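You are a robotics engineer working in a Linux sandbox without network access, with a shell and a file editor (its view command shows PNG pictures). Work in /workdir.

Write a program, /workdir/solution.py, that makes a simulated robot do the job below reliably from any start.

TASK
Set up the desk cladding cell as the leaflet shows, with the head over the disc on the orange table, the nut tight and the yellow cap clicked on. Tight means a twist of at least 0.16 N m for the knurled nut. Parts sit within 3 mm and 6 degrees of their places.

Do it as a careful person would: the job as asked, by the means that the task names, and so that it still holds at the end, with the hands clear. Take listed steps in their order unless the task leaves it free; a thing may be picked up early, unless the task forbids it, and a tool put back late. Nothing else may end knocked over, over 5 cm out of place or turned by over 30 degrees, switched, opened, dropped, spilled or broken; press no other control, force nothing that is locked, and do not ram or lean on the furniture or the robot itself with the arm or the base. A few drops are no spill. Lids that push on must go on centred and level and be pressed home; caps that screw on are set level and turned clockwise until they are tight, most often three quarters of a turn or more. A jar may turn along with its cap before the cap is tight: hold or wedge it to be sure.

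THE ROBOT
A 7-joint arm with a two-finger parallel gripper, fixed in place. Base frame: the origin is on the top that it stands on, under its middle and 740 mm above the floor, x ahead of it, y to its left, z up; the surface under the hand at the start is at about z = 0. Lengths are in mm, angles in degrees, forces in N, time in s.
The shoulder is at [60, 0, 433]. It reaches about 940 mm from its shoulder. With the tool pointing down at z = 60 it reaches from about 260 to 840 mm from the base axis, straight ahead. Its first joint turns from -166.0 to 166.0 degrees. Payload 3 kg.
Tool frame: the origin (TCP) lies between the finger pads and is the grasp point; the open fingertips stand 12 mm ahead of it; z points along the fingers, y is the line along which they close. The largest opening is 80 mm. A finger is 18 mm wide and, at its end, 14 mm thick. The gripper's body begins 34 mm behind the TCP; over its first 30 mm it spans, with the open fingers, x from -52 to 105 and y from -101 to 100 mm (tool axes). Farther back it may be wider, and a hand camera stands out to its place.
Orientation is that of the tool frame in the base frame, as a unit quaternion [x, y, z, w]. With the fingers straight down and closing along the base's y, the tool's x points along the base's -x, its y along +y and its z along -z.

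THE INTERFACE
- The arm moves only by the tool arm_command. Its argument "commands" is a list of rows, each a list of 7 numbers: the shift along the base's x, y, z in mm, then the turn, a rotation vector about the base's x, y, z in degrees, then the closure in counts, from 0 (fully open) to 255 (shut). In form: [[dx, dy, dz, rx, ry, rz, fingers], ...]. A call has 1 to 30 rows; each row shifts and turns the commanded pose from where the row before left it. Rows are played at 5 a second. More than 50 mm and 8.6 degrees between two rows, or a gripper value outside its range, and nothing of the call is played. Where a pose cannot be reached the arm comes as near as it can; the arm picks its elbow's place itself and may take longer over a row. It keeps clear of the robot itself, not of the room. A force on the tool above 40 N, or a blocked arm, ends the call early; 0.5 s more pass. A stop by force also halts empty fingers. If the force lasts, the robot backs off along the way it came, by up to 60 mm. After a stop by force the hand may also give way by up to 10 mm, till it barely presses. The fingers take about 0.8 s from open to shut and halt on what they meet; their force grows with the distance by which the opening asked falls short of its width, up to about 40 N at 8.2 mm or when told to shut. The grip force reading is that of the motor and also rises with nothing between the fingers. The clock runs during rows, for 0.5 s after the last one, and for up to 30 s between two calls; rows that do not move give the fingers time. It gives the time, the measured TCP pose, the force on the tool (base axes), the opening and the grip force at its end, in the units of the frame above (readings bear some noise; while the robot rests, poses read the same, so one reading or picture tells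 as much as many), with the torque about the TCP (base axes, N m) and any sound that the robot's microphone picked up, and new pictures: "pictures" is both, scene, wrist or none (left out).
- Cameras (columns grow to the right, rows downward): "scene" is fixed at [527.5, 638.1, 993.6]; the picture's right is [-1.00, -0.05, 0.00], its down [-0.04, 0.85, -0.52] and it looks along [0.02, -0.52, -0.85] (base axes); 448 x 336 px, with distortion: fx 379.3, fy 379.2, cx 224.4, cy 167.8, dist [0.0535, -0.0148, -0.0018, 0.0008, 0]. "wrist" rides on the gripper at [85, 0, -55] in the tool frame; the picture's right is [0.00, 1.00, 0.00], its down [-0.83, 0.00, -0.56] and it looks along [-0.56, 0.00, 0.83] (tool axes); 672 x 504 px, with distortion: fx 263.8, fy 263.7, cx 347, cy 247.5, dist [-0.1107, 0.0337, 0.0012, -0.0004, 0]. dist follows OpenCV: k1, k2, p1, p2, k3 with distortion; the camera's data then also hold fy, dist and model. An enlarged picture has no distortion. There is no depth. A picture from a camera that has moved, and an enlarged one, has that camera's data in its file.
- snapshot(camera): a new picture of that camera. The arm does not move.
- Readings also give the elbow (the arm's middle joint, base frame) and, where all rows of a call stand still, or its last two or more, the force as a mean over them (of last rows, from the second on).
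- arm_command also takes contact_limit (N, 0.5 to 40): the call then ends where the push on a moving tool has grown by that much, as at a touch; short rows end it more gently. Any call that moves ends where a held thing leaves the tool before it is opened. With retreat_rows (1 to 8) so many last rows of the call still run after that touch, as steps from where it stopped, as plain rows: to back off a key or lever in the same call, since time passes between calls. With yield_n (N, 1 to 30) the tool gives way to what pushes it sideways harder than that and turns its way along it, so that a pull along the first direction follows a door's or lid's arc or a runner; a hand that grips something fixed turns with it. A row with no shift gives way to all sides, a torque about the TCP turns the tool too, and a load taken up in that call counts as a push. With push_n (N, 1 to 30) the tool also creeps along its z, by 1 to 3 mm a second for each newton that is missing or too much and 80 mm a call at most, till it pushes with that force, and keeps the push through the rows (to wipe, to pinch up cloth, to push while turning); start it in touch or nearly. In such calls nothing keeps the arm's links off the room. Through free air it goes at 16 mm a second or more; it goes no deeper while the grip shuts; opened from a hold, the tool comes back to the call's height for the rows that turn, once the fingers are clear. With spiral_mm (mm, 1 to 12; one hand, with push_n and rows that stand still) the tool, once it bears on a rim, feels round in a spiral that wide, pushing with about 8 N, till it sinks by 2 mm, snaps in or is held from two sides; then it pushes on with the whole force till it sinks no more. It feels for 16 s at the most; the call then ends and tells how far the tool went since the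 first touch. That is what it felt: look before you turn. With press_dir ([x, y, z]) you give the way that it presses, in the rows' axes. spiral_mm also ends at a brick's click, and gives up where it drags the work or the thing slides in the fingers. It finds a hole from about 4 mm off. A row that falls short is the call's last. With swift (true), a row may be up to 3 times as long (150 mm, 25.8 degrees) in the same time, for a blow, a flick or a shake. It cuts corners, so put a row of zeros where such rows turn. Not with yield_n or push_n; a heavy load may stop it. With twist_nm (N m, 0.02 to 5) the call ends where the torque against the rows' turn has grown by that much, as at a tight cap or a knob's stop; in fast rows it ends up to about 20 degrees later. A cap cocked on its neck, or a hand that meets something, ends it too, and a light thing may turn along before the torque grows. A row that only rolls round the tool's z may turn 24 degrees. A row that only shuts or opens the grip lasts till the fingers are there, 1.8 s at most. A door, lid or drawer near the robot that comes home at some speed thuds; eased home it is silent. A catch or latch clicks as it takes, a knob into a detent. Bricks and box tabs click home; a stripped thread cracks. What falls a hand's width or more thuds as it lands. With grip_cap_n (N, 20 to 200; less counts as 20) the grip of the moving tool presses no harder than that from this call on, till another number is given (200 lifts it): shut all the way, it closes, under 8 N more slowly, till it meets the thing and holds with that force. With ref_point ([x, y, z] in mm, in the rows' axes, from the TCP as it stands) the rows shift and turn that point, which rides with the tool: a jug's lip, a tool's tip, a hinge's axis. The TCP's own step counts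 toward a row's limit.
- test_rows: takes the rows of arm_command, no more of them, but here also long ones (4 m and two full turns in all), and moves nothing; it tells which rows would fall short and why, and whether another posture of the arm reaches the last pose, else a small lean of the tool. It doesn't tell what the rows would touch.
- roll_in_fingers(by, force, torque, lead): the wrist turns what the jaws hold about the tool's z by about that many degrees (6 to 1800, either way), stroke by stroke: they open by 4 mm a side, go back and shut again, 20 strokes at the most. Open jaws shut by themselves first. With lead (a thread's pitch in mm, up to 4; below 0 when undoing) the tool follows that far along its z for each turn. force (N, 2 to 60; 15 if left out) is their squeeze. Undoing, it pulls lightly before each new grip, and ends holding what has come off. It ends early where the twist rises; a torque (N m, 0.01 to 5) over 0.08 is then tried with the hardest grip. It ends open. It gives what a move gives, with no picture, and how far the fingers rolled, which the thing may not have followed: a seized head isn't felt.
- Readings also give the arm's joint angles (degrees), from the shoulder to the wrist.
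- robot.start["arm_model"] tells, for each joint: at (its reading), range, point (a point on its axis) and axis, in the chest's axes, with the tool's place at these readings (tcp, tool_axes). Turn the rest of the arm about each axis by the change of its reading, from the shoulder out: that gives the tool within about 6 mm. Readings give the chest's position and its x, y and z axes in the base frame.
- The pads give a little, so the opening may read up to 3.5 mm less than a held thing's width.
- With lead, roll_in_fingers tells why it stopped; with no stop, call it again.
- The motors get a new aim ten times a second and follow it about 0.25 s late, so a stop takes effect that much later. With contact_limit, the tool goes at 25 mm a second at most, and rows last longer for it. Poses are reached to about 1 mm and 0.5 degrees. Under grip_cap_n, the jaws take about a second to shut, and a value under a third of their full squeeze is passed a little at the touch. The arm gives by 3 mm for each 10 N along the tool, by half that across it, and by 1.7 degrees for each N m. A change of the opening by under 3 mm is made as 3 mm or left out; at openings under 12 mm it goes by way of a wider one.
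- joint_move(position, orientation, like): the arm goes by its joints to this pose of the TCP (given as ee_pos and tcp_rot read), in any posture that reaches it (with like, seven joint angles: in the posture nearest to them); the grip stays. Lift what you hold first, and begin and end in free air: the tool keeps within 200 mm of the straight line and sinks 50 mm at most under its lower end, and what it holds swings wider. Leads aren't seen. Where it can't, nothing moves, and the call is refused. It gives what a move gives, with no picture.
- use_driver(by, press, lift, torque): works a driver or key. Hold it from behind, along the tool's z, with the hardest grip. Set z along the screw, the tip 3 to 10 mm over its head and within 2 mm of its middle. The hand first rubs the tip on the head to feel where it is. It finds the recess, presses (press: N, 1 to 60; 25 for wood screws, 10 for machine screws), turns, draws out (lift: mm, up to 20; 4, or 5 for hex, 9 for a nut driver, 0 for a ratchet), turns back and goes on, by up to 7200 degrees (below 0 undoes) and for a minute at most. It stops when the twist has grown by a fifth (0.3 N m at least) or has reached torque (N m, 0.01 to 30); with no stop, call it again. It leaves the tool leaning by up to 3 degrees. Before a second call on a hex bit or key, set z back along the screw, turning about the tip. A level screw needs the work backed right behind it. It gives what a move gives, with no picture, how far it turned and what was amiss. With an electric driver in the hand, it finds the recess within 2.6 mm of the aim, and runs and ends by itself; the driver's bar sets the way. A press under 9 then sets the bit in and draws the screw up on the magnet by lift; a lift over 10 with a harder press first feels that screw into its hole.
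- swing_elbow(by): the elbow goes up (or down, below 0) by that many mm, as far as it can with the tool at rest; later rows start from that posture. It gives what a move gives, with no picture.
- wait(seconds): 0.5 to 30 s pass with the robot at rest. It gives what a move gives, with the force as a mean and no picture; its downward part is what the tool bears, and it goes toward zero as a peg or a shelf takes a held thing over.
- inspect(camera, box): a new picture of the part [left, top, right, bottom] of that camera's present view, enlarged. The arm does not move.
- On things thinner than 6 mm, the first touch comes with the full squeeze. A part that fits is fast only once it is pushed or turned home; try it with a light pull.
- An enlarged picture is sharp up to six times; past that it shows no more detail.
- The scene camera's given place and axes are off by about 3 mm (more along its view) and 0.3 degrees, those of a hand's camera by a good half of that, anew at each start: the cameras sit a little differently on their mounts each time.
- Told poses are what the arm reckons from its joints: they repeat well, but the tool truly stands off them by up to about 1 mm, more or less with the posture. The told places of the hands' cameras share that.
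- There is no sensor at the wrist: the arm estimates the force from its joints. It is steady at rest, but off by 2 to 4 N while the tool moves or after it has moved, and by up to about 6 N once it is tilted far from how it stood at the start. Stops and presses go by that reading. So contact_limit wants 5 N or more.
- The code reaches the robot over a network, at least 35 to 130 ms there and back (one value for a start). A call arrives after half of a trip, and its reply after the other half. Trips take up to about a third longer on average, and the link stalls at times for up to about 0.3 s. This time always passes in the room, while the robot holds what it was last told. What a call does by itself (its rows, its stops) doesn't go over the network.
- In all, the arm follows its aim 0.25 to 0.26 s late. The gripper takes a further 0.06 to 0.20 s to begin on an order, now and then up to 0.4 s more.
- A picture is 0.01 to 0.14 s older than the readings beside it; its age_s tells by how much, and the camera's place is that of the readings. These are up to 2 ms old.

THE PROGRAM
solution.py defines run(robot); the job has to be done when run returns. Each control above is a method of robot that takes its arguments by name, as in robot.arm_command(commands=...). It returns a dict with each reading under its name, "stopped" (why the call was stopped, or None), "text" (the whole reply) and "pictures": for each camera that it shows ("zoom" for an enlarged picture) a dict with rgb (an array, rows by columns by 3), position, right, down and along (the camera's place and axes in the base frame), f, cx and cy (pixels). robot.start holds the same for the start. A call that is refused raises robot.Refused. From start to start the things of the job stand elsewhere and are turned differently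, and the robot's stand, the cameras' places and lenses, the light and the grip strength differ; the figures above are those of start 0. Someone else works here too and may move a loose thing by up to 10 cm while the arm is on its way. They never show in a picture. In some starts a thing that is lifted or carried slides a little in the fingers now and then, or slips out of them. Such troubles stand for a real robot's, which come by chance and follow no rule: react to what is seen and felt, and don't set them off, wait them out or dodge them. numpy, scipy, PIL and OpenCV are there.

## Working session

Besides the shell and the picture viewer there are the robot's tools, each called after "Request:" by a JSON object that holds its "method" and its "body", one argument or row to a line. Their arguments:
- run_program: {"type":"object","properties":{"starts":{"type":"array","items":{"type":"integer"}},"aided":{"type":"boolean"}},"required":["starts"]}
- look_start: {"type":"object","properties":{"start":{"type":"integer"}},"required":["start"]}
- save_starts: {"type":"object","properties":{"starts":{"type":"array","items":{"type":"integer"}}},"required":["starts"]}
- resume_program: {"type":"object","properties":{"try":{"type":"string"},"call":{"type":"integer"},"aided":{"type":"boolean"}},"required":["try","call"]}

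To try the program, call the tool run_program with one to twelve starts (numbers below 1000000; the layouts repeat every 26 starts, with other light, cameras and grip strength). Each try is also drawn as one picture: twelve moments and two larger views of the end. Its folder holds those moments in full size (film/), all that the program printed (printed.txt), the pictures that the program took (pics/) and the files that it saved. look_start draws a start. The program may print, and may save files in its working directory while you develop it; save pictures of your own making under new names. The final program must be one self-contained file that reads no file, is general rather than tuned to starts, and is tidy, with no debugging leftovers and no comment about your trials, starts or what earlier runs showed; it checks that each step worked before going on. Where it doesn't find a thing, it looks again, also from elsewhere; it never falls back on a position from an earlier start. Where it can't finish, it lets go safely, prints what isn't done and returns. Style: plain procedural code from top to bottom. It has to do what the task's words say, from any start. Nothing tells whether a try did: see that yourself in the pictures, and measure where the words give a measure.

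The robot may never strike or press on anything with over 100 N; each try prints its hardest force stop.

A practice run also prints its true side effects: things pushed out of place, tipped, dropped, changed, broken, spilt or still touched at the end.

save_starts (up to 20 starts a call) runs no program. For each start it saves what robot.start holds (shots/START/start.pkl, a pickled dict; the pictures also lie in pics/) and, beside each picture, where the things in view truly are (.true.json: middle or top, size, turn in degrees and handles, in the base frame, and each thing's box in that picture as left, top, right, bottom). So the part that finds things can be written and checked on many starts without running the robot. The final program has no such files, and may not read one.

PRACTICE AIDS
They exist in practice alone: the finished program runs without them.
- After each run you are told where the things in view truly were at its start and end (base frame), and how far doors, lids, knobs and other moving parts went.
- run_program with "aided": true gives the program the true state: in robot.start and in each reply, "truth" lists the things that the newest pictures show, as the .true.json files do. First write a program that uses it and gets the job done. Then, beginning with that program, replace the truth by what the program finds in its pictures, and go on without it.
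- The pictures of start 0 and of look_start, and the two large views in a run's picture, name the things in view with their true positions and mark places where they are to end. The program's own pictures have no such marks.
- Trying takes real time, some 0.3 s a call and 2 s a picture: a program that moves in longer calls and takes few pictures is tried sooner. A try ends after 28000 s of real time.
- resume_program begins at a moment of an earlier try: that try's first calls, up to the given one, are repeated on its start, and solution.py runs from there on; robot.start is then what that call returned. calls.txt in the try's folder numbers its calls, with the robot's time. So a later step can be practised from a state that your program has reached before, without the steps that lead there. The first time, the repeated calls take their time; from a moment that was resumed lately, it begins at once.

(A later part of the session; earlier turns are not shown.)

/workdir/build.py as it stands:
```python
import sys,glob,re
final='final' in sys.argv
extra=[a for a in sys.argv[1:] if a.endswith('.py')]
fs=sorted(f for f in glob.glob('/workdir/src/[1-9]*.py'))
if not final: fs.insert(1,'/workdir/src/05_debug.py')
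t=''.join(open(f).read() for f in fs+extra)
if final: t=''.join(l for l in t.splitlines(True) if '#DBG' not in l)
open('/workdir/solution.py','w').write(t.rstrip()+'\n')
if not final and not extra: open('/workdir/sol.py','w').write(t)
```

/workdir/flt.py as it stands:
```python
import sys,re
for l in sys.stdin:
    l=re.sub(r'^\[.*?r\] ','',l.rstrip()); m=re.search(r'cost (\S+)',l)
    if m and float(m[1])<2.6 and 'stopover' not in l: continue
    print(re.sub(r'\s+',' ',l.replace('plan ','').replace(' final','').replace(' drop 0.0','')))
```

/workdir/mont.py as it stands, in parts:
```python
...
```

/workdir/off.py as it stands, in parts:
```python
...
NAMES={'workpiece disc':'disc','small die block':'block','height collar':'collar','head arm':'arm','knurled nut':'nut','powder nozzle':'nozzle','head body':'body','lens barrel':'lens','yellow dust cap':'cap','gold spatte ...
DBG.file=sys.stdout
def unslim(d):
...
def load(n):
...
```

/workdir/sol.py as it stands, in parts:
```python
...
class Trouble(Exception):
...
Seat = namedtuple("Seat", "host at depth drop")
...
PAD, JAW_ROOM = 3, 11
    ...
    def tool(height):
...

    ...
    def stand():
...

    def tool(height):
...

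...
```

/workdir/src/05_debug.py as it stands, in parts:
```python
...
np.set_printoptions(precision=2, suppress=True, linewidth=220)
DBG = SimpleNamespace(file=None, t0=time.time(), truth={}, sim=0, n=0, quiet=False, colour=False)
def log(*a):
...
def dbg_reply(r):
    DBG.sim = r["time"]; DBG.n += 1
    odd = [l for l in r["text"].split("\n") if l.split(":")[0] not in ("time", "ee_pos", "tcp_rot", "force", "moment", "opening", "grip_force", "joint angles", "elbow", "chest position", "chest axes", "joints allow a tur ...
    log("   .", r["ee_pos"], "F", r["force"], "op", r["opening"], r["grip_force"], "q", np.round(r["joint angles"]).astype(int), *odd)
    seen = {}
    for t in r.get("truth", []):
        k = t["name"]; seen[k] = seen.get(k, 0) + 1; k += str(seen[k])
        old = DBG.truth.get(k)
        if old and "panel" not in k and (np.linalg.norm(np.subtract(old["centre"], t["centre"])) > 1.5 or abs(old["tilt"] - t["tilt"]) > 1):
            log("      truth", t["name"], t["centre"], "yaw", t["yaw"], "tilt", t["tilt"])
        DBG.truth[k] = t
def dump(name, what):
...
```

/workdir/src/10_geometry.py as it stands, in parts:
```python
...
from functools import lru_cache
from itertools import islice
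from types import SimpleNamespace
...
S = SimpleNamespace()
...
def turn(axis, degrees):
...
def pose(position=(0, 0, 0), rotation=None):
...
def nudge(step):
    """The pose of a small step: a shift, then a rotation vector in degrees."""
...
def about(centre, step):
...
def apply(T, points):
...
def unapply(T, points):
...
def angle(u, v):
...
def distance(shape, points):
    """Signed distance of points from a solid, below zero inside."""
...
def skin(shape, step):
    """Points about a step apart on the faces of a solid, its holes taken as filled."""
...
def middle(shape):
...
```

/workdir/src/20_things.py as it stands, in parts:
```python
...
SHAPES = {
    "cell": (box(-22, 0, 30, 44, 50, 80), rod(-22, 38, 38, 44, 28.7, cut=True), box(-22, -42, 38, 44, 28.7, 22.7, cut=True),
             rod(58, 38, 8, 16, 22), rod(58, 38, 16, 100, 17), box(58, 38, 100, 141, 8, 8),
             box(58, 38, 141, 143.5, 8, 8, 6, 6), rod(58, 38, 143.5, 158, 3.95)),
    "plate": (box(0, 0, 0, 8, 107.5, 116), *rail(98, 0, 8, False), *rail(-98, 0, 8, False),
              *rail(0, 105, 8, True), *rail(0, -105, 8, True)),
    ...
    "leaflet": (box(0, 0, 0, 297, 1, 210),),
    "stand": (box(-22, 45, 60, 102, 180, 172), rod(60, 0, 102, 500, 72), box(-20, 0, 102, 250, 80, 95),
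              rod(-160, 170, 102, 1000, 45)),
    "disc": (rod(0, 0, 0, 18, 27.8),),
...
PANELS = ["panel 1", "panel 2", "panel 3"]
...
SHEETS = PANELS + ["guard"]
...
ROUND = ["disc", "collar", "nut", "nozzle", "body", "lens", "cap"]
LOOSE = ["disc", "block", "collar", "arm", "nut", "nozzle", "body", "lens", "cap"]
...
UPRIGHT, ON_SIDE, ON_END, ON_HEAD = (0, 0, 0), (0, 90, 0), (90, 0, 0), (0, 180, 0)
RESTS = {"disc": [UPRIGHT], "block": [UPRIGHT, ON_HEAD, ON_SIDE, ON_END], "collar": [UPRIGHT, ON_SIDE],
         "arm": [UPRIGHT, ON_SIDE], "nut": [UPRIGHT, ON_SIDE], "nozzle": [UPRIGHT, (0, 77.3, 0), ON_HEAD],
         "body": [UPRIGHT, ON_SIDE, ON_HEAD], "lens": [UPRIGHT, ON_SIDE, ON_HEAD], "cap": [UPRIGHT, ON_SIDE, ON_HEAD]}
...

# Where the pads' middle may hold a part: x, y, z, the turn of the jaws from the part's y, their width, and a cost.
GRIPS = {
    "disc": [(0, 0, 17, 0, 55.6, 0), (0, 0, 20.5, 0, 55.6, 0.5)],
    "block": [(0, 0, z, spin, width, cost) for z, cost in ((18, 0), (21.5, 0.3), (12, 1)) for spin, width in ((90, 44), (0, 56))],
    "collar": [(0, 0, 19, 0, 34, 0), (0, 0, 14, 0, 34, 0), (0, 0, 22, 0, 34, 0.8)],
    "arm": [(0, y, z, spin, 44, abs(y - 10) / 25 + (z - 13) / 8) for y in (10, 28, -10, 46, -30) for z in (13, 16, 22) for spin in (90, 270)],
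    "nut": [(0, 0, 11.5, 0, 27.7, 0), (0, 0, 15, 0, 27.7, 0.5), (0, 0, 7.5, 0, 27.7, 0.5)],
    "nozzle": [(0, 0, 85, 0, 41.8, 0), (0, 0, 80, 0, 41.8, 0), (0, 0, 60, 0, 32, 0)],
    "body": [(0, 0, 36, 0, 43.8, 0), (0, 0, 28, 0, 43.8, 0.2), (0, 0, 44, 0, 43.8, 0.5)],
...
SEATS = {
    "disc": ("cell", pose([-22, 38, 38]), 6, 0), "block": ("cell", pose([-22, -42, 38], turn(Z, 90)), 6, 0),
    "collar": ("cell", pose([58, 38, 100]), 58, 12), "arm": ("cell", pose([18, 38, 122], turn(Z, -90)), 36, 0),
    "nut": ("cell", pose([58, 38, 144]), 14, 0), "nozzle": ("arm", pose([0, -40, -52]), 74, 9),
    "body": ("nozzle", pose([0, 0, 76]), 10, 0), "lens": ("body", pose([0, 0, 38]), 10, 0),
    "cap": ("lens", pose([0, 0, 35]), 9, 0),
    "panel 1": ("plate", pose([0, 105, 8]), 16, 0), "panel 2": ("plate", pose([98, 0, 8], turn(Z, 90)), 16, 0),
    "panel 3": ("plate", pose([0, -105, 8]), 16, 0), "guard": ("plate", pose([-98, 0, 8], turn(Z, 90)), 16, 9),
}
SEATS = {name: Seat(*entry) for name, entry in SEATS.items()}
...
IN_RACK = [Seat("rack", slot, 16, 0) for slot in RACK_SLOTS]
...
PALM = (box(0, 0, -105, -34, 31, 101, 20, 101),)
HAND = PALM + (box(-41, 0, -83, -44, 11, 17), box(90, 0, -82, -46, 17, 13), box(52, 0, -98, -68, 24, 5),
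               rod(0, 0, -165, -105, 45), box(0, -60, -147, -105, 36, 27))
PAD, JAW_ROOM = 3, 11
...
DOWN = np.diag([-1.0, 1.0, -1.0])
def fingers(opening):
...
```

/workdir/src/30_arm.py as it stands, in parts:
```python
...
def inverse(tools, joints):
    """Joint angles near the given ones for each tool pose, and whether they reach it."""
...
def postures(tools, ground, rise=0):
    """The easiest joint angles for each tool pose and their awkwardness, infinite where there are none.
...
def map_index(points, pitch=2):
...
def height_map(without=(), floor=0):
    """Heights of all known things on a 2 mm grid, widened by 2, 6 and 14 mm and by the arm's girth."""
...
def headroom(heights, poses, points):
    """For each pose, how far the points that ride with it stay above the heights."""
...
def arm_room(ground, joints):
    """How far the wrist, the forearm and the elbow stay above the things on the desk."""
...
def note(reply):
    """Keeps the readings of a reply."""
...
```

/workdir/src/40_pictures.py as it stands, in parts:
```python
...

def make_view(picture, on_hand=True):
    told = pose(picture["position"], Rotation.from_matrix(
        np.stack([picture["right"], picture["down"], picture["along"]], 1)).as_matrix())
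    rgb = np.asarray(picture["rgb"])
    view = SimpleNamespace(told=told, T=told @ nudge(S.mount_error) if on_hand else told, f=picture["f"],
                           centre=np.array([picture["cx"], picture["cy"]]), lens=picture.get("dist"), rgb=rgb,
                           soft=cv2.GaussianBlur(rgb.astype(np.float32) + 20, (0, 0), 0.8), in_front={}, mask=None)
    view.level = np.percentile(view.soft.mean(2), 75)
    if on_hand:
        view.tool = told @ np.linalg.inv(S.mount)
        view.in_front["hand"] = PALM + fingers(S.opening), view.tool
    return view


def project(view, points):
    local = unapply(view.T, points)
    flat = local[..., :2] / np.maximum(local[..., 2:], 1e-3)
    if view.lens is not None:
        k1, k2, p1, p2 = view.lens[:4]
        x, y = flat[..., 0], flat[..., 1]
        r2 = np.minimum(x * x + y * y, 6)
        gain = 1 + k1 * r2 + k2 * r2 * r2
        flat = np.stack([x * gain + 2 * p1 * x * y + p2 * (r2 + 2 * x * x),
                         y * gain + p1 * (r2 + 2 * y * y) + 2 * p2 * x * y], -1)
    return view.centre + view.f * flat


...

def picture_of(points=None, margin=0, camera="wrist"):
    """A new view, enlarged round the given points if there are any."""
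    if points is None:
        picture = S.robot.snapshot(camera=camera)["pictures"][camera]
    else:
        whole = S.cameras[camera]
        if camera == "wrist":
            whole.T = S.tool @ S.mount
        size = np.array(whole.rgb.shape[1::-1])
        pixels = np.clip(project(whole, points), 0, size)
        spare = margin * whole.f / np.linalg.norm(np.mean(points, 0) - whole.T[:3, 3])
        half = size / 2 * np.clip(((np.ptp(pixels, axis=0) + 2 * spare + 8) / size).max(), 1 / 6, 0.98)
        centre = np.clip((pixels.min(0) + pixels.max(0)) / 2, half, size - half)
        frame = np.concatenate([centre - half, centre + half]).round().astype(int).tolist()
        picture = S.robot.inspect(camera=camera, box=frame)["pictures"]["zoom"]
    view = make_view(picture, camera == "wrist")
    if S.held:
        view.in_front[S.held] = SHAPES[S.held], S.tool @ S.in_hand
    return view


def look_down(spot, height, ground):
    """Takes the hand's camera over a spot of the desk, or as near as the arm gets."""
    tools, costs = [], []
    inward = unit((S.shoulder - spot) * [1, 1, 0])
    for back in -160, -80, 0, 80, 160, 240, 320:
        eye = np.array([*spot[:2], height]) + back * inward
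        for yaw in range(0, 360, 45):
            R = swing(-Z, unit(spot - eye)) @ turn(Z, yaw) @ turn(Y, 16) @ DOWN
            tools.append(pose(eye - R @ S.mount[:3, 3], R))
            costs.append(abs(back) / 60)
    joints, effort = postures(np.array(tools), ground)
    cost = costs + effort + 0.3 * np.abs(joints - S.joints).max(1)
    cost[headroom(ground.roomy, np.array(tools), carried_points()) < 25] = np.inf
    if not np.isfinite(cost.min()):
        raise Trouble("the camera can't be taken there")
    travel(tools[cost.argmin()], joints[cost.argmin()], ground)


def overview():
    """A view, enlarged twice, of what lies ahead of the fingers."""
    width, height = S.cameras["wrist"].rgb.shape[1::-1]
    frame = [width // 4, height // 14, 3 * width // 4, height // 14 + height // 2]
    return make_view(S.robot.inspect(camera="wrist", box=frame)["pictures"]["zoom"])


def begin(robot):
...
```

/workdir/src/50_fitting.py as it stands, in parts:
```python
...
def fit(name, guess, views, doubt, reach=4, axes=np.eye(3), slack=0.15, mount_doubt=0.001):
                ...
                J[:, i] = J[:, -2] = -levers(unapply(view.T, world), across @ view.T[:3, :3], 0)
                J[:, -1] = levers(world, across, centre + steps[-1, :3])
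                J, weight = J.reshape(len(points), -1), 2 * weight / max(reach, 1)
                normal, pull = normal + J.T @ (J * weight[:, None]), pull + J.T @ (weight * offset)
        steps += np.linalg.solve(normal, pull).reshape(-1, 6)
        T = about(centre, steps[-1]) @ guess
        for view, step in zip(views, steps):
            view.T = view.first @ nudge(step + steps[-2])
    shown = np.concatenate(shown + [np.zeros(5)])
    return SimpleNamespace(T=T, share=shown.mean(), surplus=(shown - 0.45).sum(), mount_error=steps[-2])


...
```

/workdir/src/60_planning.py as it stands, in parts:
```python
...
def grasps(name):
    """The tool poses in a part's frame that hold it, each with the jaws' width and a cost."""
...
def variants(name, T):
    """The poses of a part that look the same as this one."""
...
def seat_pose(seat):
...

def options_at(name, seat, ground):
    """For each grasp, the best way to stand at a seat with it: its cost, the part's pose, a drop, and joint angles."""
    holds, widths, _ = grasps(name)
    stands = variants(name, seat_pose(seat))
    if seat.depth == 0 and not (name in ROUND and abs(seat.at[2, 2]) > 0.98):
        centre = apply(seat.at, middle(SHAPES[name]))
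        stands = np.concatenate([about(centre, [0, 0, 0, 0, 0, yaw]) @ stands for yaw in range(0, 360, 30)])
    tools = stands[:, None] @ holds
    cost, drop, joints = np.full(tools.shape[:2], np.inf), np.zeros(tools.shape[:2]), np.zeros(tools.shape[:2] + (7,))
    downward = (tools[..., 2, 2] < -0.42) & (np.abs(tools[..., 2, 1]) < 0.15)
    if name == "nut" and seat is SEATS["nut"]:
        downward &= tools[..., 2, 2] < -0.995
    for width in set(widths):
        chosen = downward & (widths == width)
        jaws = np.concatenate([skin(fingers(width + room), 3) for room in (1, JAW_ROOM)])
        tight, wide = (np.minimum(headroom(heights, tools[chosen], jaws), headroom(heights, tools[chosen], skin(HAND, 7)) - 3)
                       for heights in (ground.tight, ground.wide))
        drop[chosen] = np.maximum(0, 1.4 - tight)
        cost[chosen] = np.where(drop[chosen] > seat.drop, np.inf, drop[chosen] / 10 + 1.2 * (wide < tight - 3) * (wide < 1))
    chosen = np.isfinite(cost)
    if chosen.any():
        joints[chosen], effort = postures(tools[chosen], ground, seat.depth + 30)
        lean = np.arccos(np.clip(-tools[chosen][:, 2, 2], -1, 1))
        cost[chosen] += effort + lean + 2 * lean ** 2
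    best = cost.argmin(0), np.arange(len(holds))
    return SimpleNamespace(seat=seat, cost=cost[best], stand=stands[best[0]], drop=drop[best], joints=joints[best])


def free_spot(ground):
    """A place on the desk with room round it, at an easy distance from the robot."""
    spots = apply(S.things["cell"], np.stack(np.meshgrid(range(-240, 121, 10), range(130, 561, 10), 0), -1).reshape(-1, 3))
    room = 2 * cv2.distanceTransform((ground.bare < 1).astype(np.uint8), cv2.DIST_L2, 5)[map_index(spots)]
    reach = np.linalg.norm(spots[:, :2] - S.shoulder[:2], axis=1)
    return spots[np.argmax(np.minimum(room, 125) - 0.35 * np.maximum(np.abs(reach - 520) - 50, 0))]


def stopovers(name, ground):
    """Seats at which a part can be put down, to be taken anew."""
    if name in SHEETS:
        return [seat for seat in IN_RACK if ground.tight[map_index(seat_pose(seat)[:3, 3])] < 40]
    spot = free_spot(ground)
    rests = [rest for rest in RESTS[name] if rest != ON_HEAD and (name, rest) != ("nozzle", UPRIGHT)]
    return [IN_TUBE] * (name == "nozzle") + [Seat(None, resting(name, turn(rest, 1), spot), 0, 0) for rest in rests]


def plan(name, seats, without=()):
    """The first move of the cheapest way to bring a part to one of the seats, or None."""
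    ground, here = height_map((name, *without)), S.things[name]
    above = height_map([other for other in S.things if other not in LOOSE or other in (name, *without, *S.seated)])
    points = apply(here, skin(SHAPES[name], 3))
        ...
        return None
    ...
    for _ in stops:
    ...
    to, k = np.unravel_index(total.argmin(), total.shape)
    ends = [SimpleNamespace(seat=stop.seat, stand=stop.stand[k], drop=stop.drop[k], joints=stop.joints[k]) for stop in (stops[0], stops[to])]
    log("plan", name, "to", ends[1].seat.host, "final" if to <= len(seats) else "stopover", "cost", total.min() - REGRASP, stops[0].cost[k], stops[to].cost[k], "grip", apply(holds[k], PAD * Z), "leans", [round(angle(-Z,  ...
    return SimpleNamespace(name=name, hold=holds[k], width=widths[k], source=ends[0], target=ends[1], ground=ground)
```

View /workdir/tmp/m.png

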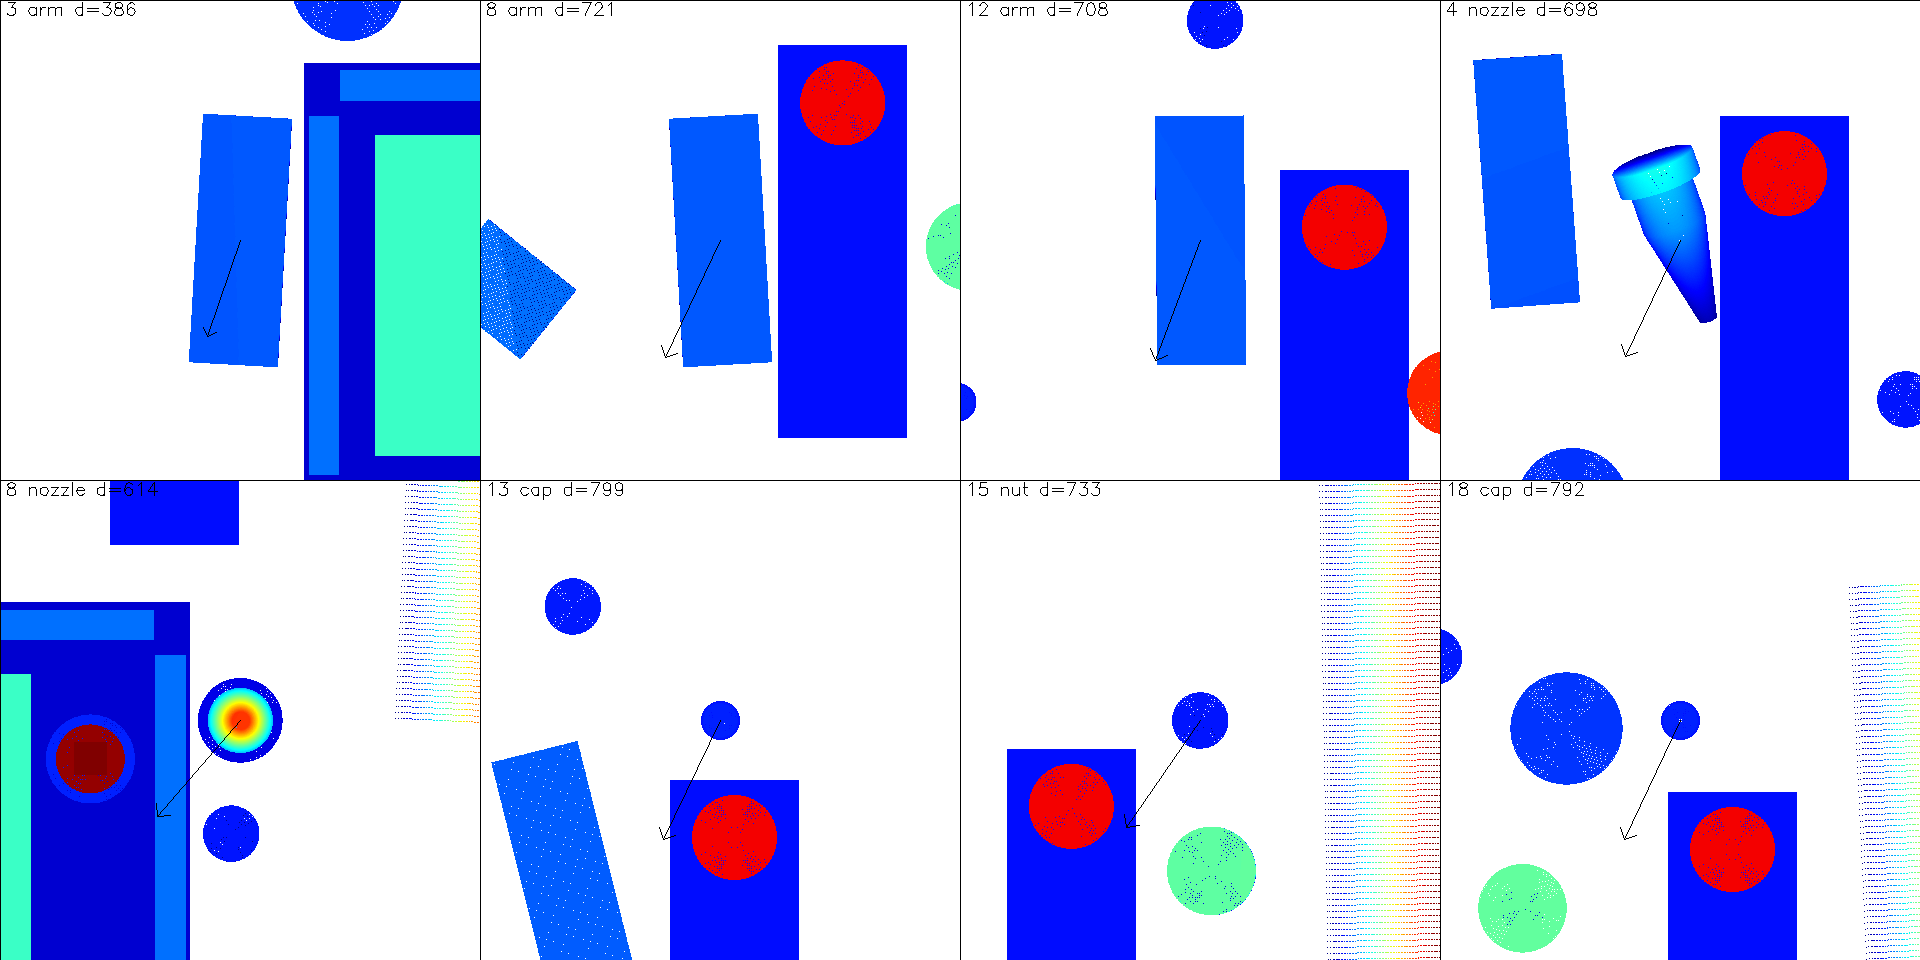

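```bash
cd /workdir && python3 - <<'EOF'
p='src/40_pictures.py'; t=open(p).read()
a=t.index('def make_view'); b=t.index('def project')
t=t[:a]+'''def make_view(picture, on_hand=True):
    """A picture with its camera's pose T. For the hand's camera, that is reckoned from the tool's."""
    T = pose(picture["position"], Rotation.from_matrix(
        np.stack([picture["right"], picture["down"], picture["along"]], 1)).as_matrix())
    rgb = np.asarray(picture["rgb"])
    view = SimpleNamespace(T=T, f=picture["f"], centre=np.array([picture["cx"], picture["cy"]]), lens=picture.get("dist"),
                           rgb=rgb, soft=cv2.GaussianBlur(rgb.astype(np.float32) + 20, (0, 0), 0.8), in_front={}, mask=None)
    view.level = np.percentile(view.soft.mean(2), 75)
    if on_hand:
        view.tool = pose(S.tool[:3, 3], T[:3, :3] @ S.mount[:3, :3].T)
        view.T = view.tool @ S.mount @ nudge(S.mount_error)
        view.in_front["hand"] = PALM + fingers(S.opening), view.tool
    dbg_view(view)  #DBG
    return view


'''+t[b:]
a=t.index('def picture_of'); b=t.index('def look_down')
t=t[:a]+'''def enlarged(frame):
    view = make_view(note(S.robot.inspect(camera="wrist", box=np.round(frame).astype(int).tolist()))["pictures"]["zoom"])
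    if S.held:
        view.in_front[S.held] = SHAPES[S.held], view.tool @ S.in_hand
    return view


def close_up(points, margin=0):
    """A new view from the hand, enlarged round some points."""
    whole = S.cameras["wrist"]
    whole.T = S.tool @ S.mount
    size = np.array(whole.rgb.shape[1::-1])
    pixels = np.clip(project(whole, points), 0, size)
    spare = margin * whole.f / np.linalg.norm(np.mean(points, 0) - whole.T[:3, 3])
    half = size / 2 * np.clip(((np.ptp(pixels, axis=0) + 2 * spare + 8) / size).max(), 1 / 6, 0.98)
    centre = np.clip((pixels.min(0) + pixels.max(0)) / 2, half, size - half)
    return enlarged(np.concatenate([centre - half, centre + half]))


'''+t[b:]
t=t.replace('''    frame = [width // 4, height // 14, 3 * width // 4, height // 14 + height // 2]
    return make_view(S.robot.inspect(camera="wrist", box=frame)["pictures"]["zoom"])''','''    return enlarged([width / 4, height / 14, 3 * width / 4, height / 14 + height / 2])''')
open(p,'w').write(t)

p='src/05_debug.py'; t=open(p).read()
t+='''def dbg_view(view):
    if DBG.quiet or not DBG.save: return
    DBG.views = getattr(DBG, "views", 0) + 1
    d = {k: v for k, v in vars(view).items() if k != "soft"}
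    d["rgb"] = cv2.imencode(".png", d["rgb"])[1]
    dump(f"view{DBG.views:03d}", dict(view=d, things=dict(S.things), held=S.held, in_hand=getattr(S, "in_hand", None), opening=S.opening, mount_error=S.mount_error, seated={k: tuple(v) for k, v in S.seated.items()}))
    log("      view", DBG.views)
'''
t=t.replace('colour=False)','colour=False, save=True)')
t=t.replace('''"joints allow a turn about the tool's z of", "mean force")]''','''"joints allow a turn about the tool's z of", "mean force", "stops so far")]''')
open(p,'w').write(t)

p='src/20_things.py'; t=open(p).read()
t=t.replace('''# Where the pads' middle may hold a part: x, y, z, the turn of the jaws from the part's y, their width, and a cost.
''','''# Where the pads' middle may hold a part: x, y, z, the turn of the jaws from the part's y, their width, and a cost.
# A rough grip serves only to set the part aside.
ROUGH = 5
''')
t=t.replace('''    "arm": [(0, y, z, spin, 44, abs(y - 10) / 25 + (z - 13) / 8) for y in (10, 28, -10, 46, -30) for z in (13, 16, 22) for spin in (90, 270)],
''','''    "arm": [(0, y, z, spin, 44, abs(y - 10) / 25 + (z - 13) / 8) for y in (10, 28, -10, 46, -30) for z in (13, 16, 22)
            for spin in (90, 270)] + [(0, -57.9, 13, spin, 8.2, ROUGH) for spin in (0, 180)],
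''')
t=t.replace('(0, 0, 60, 0, 32, 0)],','(0, 0, 60, 0, 32, 0), (0, 0, 14, 0, 18.8, ROUGH)],')
open(p,'w').write(t)

p='src/50_fitting.py'; t=open(p).read()
t=t.replace('''    shown = np.concatenate(shown + [np.zeros(5)])
    return SimpleNamespace(T=T, share=shown.mean(), surplus=(shown - 0.45).sum(), mount_error=steps[-2])''','''    newest = shown[-1].mean() if shown else 0
    shown = np.concatenate(shown + [np.zeros(5)])
    return SimpleNamespace(T=T, share=shown.mean(), newest=newest, surplus=(shown - 0.45).sum(), mount_error=steps[-2])''')
open(p,'w').write(t)

p='src/60_planning.py'; t=open(p).read()
a=t.index('def options_at'); b=t.index('def free_spot')
t=t[:a]+'''def stances(name, seat):
    """The poses that a part may have in the fingers at a seat. A sheet may be taken, and a little less put, askew."""
    stands = variants(name, seat_pose(seat))
    if name in SHEETS:
        pivot, tilts = (Z * 0, (0, -4, 4)) if seat.host else (Z * (SHAPES[name][0][4] - 9), range(-25, 26, 5))
        return np.concatenate([stands @ about(pivot, [0, 0, 0, tilt, 0, 0]) for tilt in tilts])
    if seat.depth == 0 and not (name in ROUND and abs(seat.at[2, 2]) > 0.98):
        centre = apply(seat.at, middle(SHAPES[name]))
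        return np.concatenate([about(centre, [0, 0, 0, 0, 0, yaw]) @ stands for yaw in range(0, 360, 30)])
    return stands


def options_at(name, seat, ground):
    """For each grasp, the best way to stand at a seat with it: its cost, the part's pose, a drop, and joint angles."""
    holds, widths, hold_costs = grasps(name)
    stands = stances(name, seat)
    tools = stands[:, None] @ holds
    cost, drop, joints = np.full(tools.shape[:2], np.inf), np.zeros(tools.shape[:2]), np.zeros(tools.shape[:2] + (7,))
    askew = np.abs(tools[..., 2, 1])
    usable = (tools[..., 2, 2] < (-0.995 if seat is SEATS["nut"] else -0.42)) & ((askew < 0.15) | (name in SHEETS))
    usable &= (hold_costs < ROUGH) | (seat.host is None)
    for width in set(widths):
        chosen = usable & (widths == width)
        jaws = np.concatenate([skin(fingers(width + room), 3) for room in (1, JAW_ROOM)])
        tight, wide = (np.minimum(headroom(heights, tools[chosen], jaws), headroom(heights, tools[chosen], skin(HAND, 7)) - 3)
                       for heights in (ground.tight, ground.wide))
        drop[chosen] = np.maximum(0, 1.4 - tight)
        cost[chosen] = np.where(drop[chosen] > seat.drop, np.inf, drop[chosen] / 10 + 1.2 * (wide < tight - 3) * (wide < 1))
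    lean = np.arccos(np.clip(-tools[..., 2, 2], -1, 1))
    cost += lean + 2 * lean ** 2 + 12 * askew * (name in SHEETS)
    chosen = np.isfinite(cost)
    if chosen.any():
        joints[chosen], effort = postures(tools[chosen], ground, seat.depth + 30)
        cost[chosen] += effort
    best = cost.argmin(0), np.arange(len(holds))
    return SimpleNamespace(seat=seat, cost=cost[best], stand=stands[best[0]], drop=drop[best], joints=joints[best])


'''+t[b:]
t=t.replace('''    rests = [rest for rest in RESTS[name] if rest != ON_HEAD and (name, rest) != ("nozzle", UPRIGHT)]
''','''    rests = [rest for rest in RESTS[name] if (name, rest) not in (("nozzle", UPRIGHT), ("lens", ON_HEAD))]
''')
t=t.replace('''    ends = [SimpleNamespace(seat=stop.seat, stand=stop.stand[k], drop=stop.drop[k], joints=stop.joints[k]) for stop in (stops[0], stops[to])]
''','''    ends = [SimpleNamespace(seat=stop.seat, stance=np.linalg.inv(seat_pose(stop.seat)) @ stop.stand[k], drop=stop.drop[k],
                            joints=stop.joints[k]) for stop in (stops[0], stops[to])]
''')
t=t.replace('''"leans", [round(angle(-Z, (e.stand @ holds[k])[:3, 2])) for e in ends]''','''"leans", [round(angle(-Z, (seat_pose(e.seat) @ e.stance @ holds[k])[:3, 2])) for e in ends], "askew", [round(90 - angle(-Z, (seat_pose(e.seat) @ e.stance @ holds[k])[:3, 1])) for e in ends]''')
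t=t.replace(', ground=ground)',')').rstrip()+'\n'
t+='''

def openness(ground):
    """For each place of the map, how far it is from low things and, counting half, from tall ones."""
    low, tall = (2 * cv2.distanceTransform((ground.bare < height).astype(np.uint8), cv2.DIST_L2, 5) for height in (1, 45))
    return np.minimum(low, 30) + np.minimum(tall, 130) / 2


def plan_push(name):
    """Where a finger is to start and end to push a part into the open, with joint angles and an opening; or None."""
    ground, here = height_map([name]), S.things[name]
    points, centre = apply(here, skin(SHAPES[name], 5)), apply(here, middle(SHAPES[name]))
    floor, room, steps = points[:, 2].min(), openness(ground), np.arange(-110, 111, 2.0)
    found = []
    for heading in range(0, 360, 6):
        way = turn(Z, heading) @ X
        moved = points + steps[steps >= 0, None, None] * way
        passable = np.cumprod((moved[..., 2] + 3 > ground.bare[map_index(moved)]).all(1)) > 0
        merit = room[map_index(moved)].mean(1) - np.abs(np.linalg.norm(moved[:, 0, :2] - S.shoulder[:2], axis=1) - 520) / 15
        gain = np.where(passable, merit - merit[0], -np.inf)
        if gain.max() < 4:
            continue
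        for spin, lean, opening in product((90, 270, 0, 180), range(-20, 21, 5), (0, 78)):
            R = turn(Z, heading + spin) @ turn(Y, lean) @ DOWN
            jaws, hand = skin(fingers(opening), 4), skin(HAND, 9)
            tools = np.array([pose([*centre[:2], floor + 4 - (jaws @ R[2]).min()] + way * step, R) for step in steps])
            touch, bump = (distance(SHAPES[name], unapply(here, apply(tools[0], part)[::2] + (steps - steps[0])[:, None, None] * way)).min(1) < 1
                           for part in (jaws, hand))
            free = np.minimum(headroom(ground.tight, tools, jaws), headroom(ground.tight, tools, hand) - 3) > 1.4
            for k in np.flatnonzero(touch[2:] & ~touch[1:-1] & ~touch[:-2] & ~bump[2:] & free[:-2]):
                run = np.argmax(gain[:max(np.cumprod(free[k + 2:]).sum(), 1)])
                found.append((gain[run] - abs(lean) / 5 - 3 * (spin % 180 == 0), tools[k], tools[k + 2 + run], opening))
    found = sorted((push for push in found if push[0] > 2), key=lambda push: -push[0])
    if found:
        joints, effort = postures(np.array([push[1] for push in found]), ground, 70)
        ends, reached = inverse(np.array([push[2] for push in found]), joints)
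        merit = np.where(reached & (arm_room(ground, ends) > 0), [push[0] for push in found] - 3 * effort, -np.inf)
        if np.isfinite(merit.max()):
            log("push", name, found[merit.argmax()][0], found[merit.argmax()][1][:3, 3], found[merit.argmax()][2][:3, 3], found[merit.argmax()][3])  #DBG
            return *found[merit.argmax()][1:], joints[merit.argmax()]
'''
open(p,'w').write(t)
p='src/10_geometry.py'; t=open(p).read()
t=t.replace('from itertools import islice','from itertools import islice, product')
open(p,'w').write(t)
EOF
cat > t4.py <<'EOF'
from off import *
for n in [int(a) for a in sys.argv[1:]]:
    start=pickle.load(open(f'shots/{n}/start.pkl','rb')); DBG.quiet=True; begin(SimpleNamespace(start=start)); DBG.quiet=False
    S.things=pickle.load(open(f'tmp/things{n}.pkl','rb')); print('== start',n)
    for k,s in zip(['guard']+PANELS,IN_RACK): S.seated[k]=s
    def bring(name,seats):
        for _ in range(6):
            m=plan(name,seats)
            if m is None:
                print('   NO PLAN',name)
                for o in LOOSE:
                    if o!=name and o not in S.seated and np.linalg.norm(S.things[o][:3,3]-S.things[name][:3,3])<170 and plan(name,seats,[o]):
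                        print('   blocker',o); bring(o,stopovers(o,height_map([o]))[:1]); break
                else:
                    t=time.time(); p=plan_push(name) if name in LOOSE else None; print('   push time',round(time.time()-t,1))
                    if p: S.things[name]=pose((p[1][:3,3]-p[0][:3,3]))@S.things[name]; continue
                    print('   STUCK',name)
                    S.things[name]=seat_pose(seats[0]); S.seated[name]=seats[0]; return
                continue
            S.things[name]=seat_pose(m.target.seat)@(m.target.stance if name not in SHEETS else np.eye(4)); S.seated.pop(name,0)
            if m.target.seat.host: S.seated[name]=m.target.seat
            if any(m.target.seat is s for s in seats): return
    for name in LOOSE+PANELS[:2]:
        if name in S.things: bring(name,[SEATS[name]])
    bring('guard',[IN_RACK[1]])
    for name in 'panel 3','guard': bring(name,[SEATS[name]])
EOF
sed -i 's/^DBG.file=sys.stdout/DBG.file=sys.stdout; DBG.save=False/' off.py
python3 build.py; (python3 t4.py 1 3 4 5 7 | python3 flt.py > tmp/a.txt 2>&1 &  python3 t4.py 8 12 13 15 19 | python3 flt.py > tmp/b.txt 2>&1; wait); cat tmp/a.txt tmp/b.txt
```

```text
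== start 1
panel 1 to plate cost 3.61 0.38 0.26 grip [-60. 0. 121.] leans [10, 10] askew [0, 0]
 NO PLAN guard
 push time 0.0
 STUCK guard
== start 3
arm to None stopover cost 9.08 0.08 0.0 grip [ 0. -57.9 13. ] leans [1, 0] askew [0, 0]
lens to body cost 4.13 2.46 1.67 grip [ 0. 0. 27.] leans [40, 40] askew [0, 0]
panel 1 to plate cost 2.77 0.61 0.0 grip [ 40. 0. 121.] leans [0, 0] askew [0, 0]
== start 4
 NO PLAN nozzle
 push time 0.3
 STUCK nozzle
panel 1 to plate cost 2.93 0.77 0.0 grip [-40. 0. 121.] leans [0, 0] askew [0, 0]
== start 5
 NO PLAN block
 blocker nozzle
nozzle to holder cost 6.81 1.88 4.94 grip [ 0. 0. 80.] leans [42, 60] askew [0, 0] drop 7.69
panel 1 to plate cost 3.62 0.39 0.26 grip [ 60. 0. 121.] leans [10, 10] askew [0, 0]
 NO PLAN guard
 push time 0.0
 STUCK guard
== start 7
nut to None stopover cost 4.99 0.25 0.24 grip [ 0. 0. 15.] leans [10, 10] askew [0, 0]
panel 1 to plate cost 2.74 0.58 0.0 grip [ 40. 0. 121.] leans [0, 0] askew [0, 0]
panel 2 to plate cost 3.42 2.77 0.24 grip [-10. 0. 107.] leans [14, 10] askew [10, 0]
panel 3 to plate cost 9.05 6.23 0.26 grip [-50. 0. 121.] leans [27, 10] askew [25, 0]
== start 8
arm to None stopover cost 9.0 0.0 0.0 grip [ 0. -57.9 13. ] leans [0, 0] askew [0, 0]
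 NO PLAN nut
 blocker nozzle
 NO PLAN nozzle
 push time 40.9
 STUCK nozzle
 NO PLAN nozzle
 push time 0.3
 STUCK nozzle
== start 12
arm to None stopover cost 9.0 0.0 0.0 grip [ 0. -57.9 13. ] leans [0, 0] askew [0, 0]
nut to None stopover cost 5.69 0.6 0.59 grip [ 0. 0. 15.] leans [20, 20] askew [0, 0]
panel 1 to plate cost 3.49 0.36 0.34 grip [ 70. 0. 107.] leans [10, 10] askew [0, 0]
panel 2 to plate cost 2.92 1.36 1.16 grip [-10. 0. 107.] leans [20, 20] askew [0, 0]
panel 3 to plate cost 2.69 1.58 0.71 grip [ 10. 0. 107.] leans [20, 20] askew [0, 0]
guard to plate cost 2.63 0.98 0.69 grip [10. 0. 48.] leans [10, 10] askew [0, 0]
== start 13
 NO PLAN block
 blocker nozzle
nut to None stopover cost 6.46 1.36 0.59 grip [ 0. 0. 15.] leans [20, 20] askew [0, 0]
 NO PLAN cap
push cap 26.26 [377. 722. 16.74] [293. 722. 16.74] 78
 push time 45.0
panel 1 to plate cost 2.94 0.78 0.0 grip [ 40. 0. 121.] leans [0, 0] askew [0, 0]
== start 15
 NO PLAN nut
 blocker body
panel 1 to plate cost 3.63 0.4 0.26 grip [-60. 0. 121.] leans [10, 10] askew [0, 0]
 NO PLAN guard
 push time 0.0
 STUCK guard
== start 19
cap to lens cost 3.17 0.24 2.14 grip [ 0. 0. 15.] leans [10, 10] askew [0, 0]
panel 1 to plate cost 3.44 0.97 1.11 grip [ 20. 0. 121.] leans [10, 11] askew [0, 4]
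 NO PLAN guard
 push time 0.0
 STUCK guard
```

```bash
cd /workdir && cat > t9.py <<'EOF'
from off import *
ims=[]
for n in 1,5,15,19:
    start=pickle.load(open(f'shots/{n}/start.pkl','rb')); DBG.quiet=True; begin(SimpleNamespace(start=start))
    S.things=pickle.load(open(f'tmp/things{n}.pkl','rb')); C=S.things['cell']
    print(n,'stand corners in cell',unapply(C,[[158,217,0],[158,-127,0],[-202,217,0],[60,0,0]])[:,:2].round().tolist())
    for k in LOOSE+PANELS: S.things[k]=seat_pose(SEATS[k])
    g=height_map(['guard']); holds,w,c=grasps('guard'); stands=stances('guard',SEATS['guard']); tools=(stands[:,None]@holds).reshape(-1,4,4)
    h=headroom(g.tight,tools,skin(HAND,7))-3; j=headroom(g.tight,tools,skin(fingers(15),3)); m=np.minimum(h,j)
    for i in np.argsort(-m)[:4]:
        a,b=divmod(i,len(holds)); P=apply(tools[i],skin(HAND,7)); d=P[:,2]-g.tight[map_index(P)]
        print('  ',a,apply(holds[b],PAD*Z),round(angle(-Z,tools[i][:3,2])),m[i].round(1),'worst',unapply(C,P[d.argmin()]),skin(HAND,7)[d.argmin()],postures(tools[i][None],g,46)[1])
EOF
python3 t9.py; python3 mont.py tmp/m.png 4 1 shots/{1,5,15,19}/pics/000_scene.png
```

```text
1 stand corners in cell [[-152.0, -34.0], [-153.0, -378.0], [-512.0, -34.0], [-251.0, -251.0]]
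   3 [40.  0. 48.] 4 -8.1 worst [-151.13  -60.     96.92] [-20.   -59.21 -34.  ] [1.57]
   3 [30.  0. 48.] 4 -8.1 worst [-151.13  -50.     96.92] [-20.   -59.21 -34.  ] [1.41]
   3 [20.  0. 48.] 4 -8.1 worst [-151.13  -40.     96.92] [-20.   -59.21 -34.  ] [0.79]
   3 [40.  0. 48.] 11 -8.6 worst [-151.17  -33.58   96.36] [  0.   -59.21 -34.  ] [inf]
5 stand corners in cell [[-152.0, -33.0], [-152.0, -377.0], [-512.0, -33.0], [-250.0, -250.0]]
   3 [30.  0. 48.] 4 -8.1 worst [-151.13  -50.     96.92] [-20.   -59.21 -34.  ] [1.34]
   3 [20.  0. 48.] 4 -8.1 worst [-151.13  -40.     96.92] [-20.   -59.21 -34.  ] [0.82]
   3 [40.  0. 48.] 4 -8.1 worst [-151.13  -60.     96.92] [-20.   -59.21 -34.  ] [1.62]
   3 [40.  0. 48.] 11 -8.6 worst [-151.17  -33.58   96.36] [  0.   -59.21 -34.  ] [inf]
15 stand corners in cell [[-151.0, -32.0], [-151.0, -376.0], [-511.0, -33.0], [-249.0, -249.0]]
   3 [30.  0. 48.] 4 -8.1 worst [-151.13  -36.67   96.92] [ -6.67 -59.21 -34.  ] [1.32]
   3 [20.  0. 48.] 4 -8.1 worst [-151.13  -40.     96.92] [-20.   -59.21 -34.  ] [0.83]
   3 [40.  0. 48.] 4 -8.1 worst [-151.13  -60.     96.92] [-20.   -59.21 -34.  ] [1.62]
   3 [40.  0. 48.] 11 -8.2 worst [-158.12  -33.58   96.85] [  0.   -66.17 -34.  ] [inf]
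19 stand corners in cell [[-152.0, 66.0], [-152.0, -278.0], [-512.0, 66.0], [-250.0, -151.0]]
   3 [30.  0. 48.] 4 -8.1 worst [-151.13  -50.     96.92] [-20.   -59.21 -34.  ] [inf]
   3 [20.  0. 48.] 4 -8.1 worst [-151.13  -40.     96.92] [-20.   -59.21 -34.  ] [inf]
   3 [40.  0. 48.] 4 -8.1 worst [-151.13  -60.     96.92] [-20.   -59.21 -34.  ] [12.42]
   4 [-60.   0.  48.] 4 -9.6 worst [ -84.71 -101.71  126.36] [ 41.71  -5.   -68.  ] [10.44]
```

View /workdir/tmp/m.png

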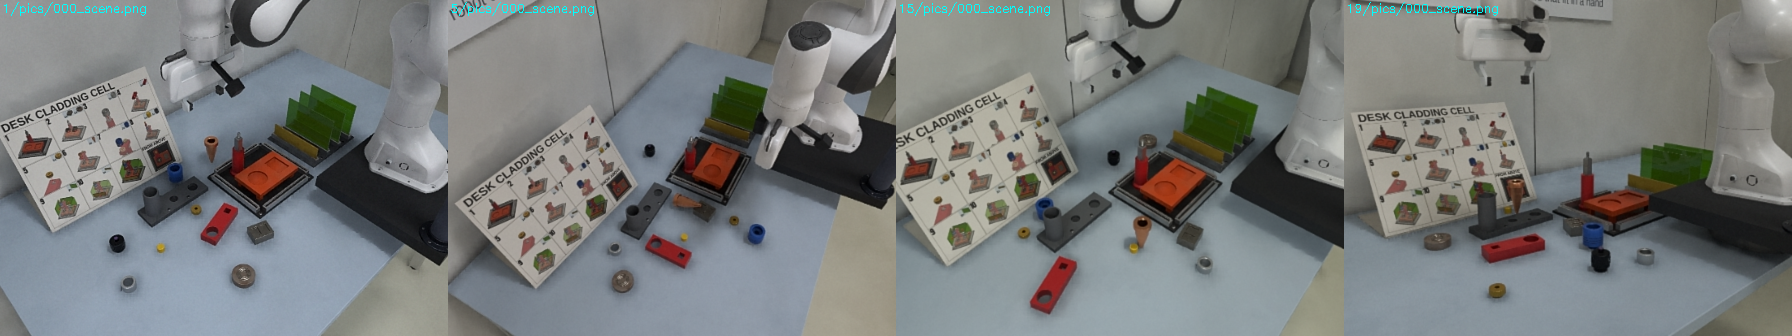

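```bash
cd /workdir && sed -i 's/box(-22, 45, 60, 102, 180, 172), rod(60, 0, 102, 500, 72), box(-20, 0, 102, 250, 80, 95)/box(-22, 45, 60, 100, 180, 172), rod(60, 0, 100, 500, 72), box(-20, 0, 100, 250, 80, 95)/; s/rod(-160, 170, 102, 1000, 45)/rod(-160, 170, 100, 1000, 45)/; s/turn(Z, 90)), 16, 9),/turn(Z, 90)), 16, 12.5),/' src/20_things.py && python3 build.py && cat > t9.py <<'EOF'
from off import *
def setup(n):
    start=pickle.load(open(f'shots/{n}/start.pkl','rb')); DBG.quiet=True; begin(SimpleNamespace(start=start)); DBG.quiet=False
    S.things=pickle.load(open(f'tmp/things{n}.pkl','rb'))
for n in 1,5,19:
    setup(n); print(np.degrees(S.low).round(),np.degrees(S.high).round())
    for k in LOOSE+PANELS: S.things[k]=seat_pose(SEATS[k]); S.seated[k]=SEATS[k]
    S.things['guard']=seat_pose(IN_RACK[1]); S.seated['guard']=IN_RACK[1]
    m=plan('guard',[SEATS['guard']]); print(n,m and np.degrees(m.target.joints).round())
setup(8); g=height_map(['nozzle']); holds,w,c=grasps('nozzle')
for seat in [Seat(None,S.things['nozzle'],30,0)]+stopovers('nozzle',g):
    o=options_at('nozzle',seat,g); ok=np.isfinite(o.cost)
    print(seat.host,seat.at[:3,2].round(1),[(int(round(apply(h,PAD*Z)[2])),int(round(angle(-Z,h[:3,2])))) for h in holds[ok]])
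print([(int(round(apply(h,PAD*Z)[2])),int(round(angle(-Z,h[:3,2])))) for h in holds if apply(h,PAD*Z)[2]<20])
EOF
python3 t9.py
```

```text
[-160.  -95. -160.   33. -160.  -29. -205.] [160.  95. 160. 170. 160. 175. 115.]
[0s 12r] plan guard to plate final cost 5.2 0.84 2.6 grip [30.  0. 48.] leans [0, 0] askew [0, 0] drop 11.4
1 [  69.   35.  -19.  167.  -29.  -22. -190.]
[-160.  -95. -160.   33. -160.  -29. -205.] [160.  95. 160. 170. 160. 175. 115.]
[0s 23r] plan guard to plate final cost 5.26 0.86 2.64 grip [30.  0. 48.] leans [0, 0] askew [0, 0] drop 11.4
5 [  69.   35.  -19.  167.  -28.  -23. -190.]
[-160.  -95. -160.   33. -160.  -29. -205.] [160.  95. 160. 170. 160. 175. 115.]
[0s 35r] plan guard to plate final cost 7.21 0.28 3.97 grip [-60.   0.  48.] leans [0, 0] askew [0, 0] drop 11.4
19 [  -3.   33.   14.  160. -148.   14.   67.]
None [-0.  0. -1.] [(14, 170), (14, 160), (14, 150), (14, 140), (14, 130), (14, 120), (14, 130), (14, 140), (14, 150), (14, 160), (14, 170), (14, 180)]
holder [0. 0. 1.] [(85, 60), (85, 50), (85, 40), (85, 30), (85, 20), (85, 10), (85, 10), (85, 20), (85, 30), (85, 40), (85, 50), (85, 60), (80, 60), (80, 50), (80, 40), (80, 30), (80, 20), (80, 10), (80, 10), (80, 20), (80, 30), (80, 40), (80, 50), (80, 60), (60, 60), (60, 50), (60, 30), (60, 20), (60, 10), (60, 10), (60, 20), (60, 30), (60, 50), (60, 60)]
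None [1.  0.  0.2] [(85, 110), (85, 100), (85, 90), (85, 80), (85, 70), (85, 60), (85, 50), (85, 40), (85, 30), (85, 20), (85, 50), (85, 60), (85, 70), (85, 80), (85, 90), (85, 100), (85, 110), (85, 120), (80, 110), (80, 100), (80, 90), (80, 80), (80, 70), (80, 60), (80, 50), (80, 40), (80, 30), (80, 50), (80, 60), (80, 70), (80, 80), (80, 90), (80, 100), (80, 110), (80, 120), (60, 100), (60, 90), (60, 80), (60, 70), (60, 60), (60, 50), (60, 30), (60, 50), (60, 60), (60, 70), (60, 80), (60, 90), (60, 100), (60, 110), (60, 120), (60, 130)]
None [ 0.  0. -1.] [(60, 130), (60, 120), (14, 170), (14, 160), (14, 150), (14, 140), (14, 130), (14, 120), (14, 130), (14, 140), (14, 150), (14, 160), (14, 170), (14, 180)]
[(14, 170), (14, 160), (14, 150), (14, 140), (14, 130), (14, 120), (14, 110), (14, 100), (14, 90), (14, 80), (14, 70), (14, 60), (14, 70), (14, 80), (14, 90), (14, 100), (14, 110), (14, 120), (14, 130), (14, 140), (14, 150), (14, 160), (14, 170), (14, 180)]
```

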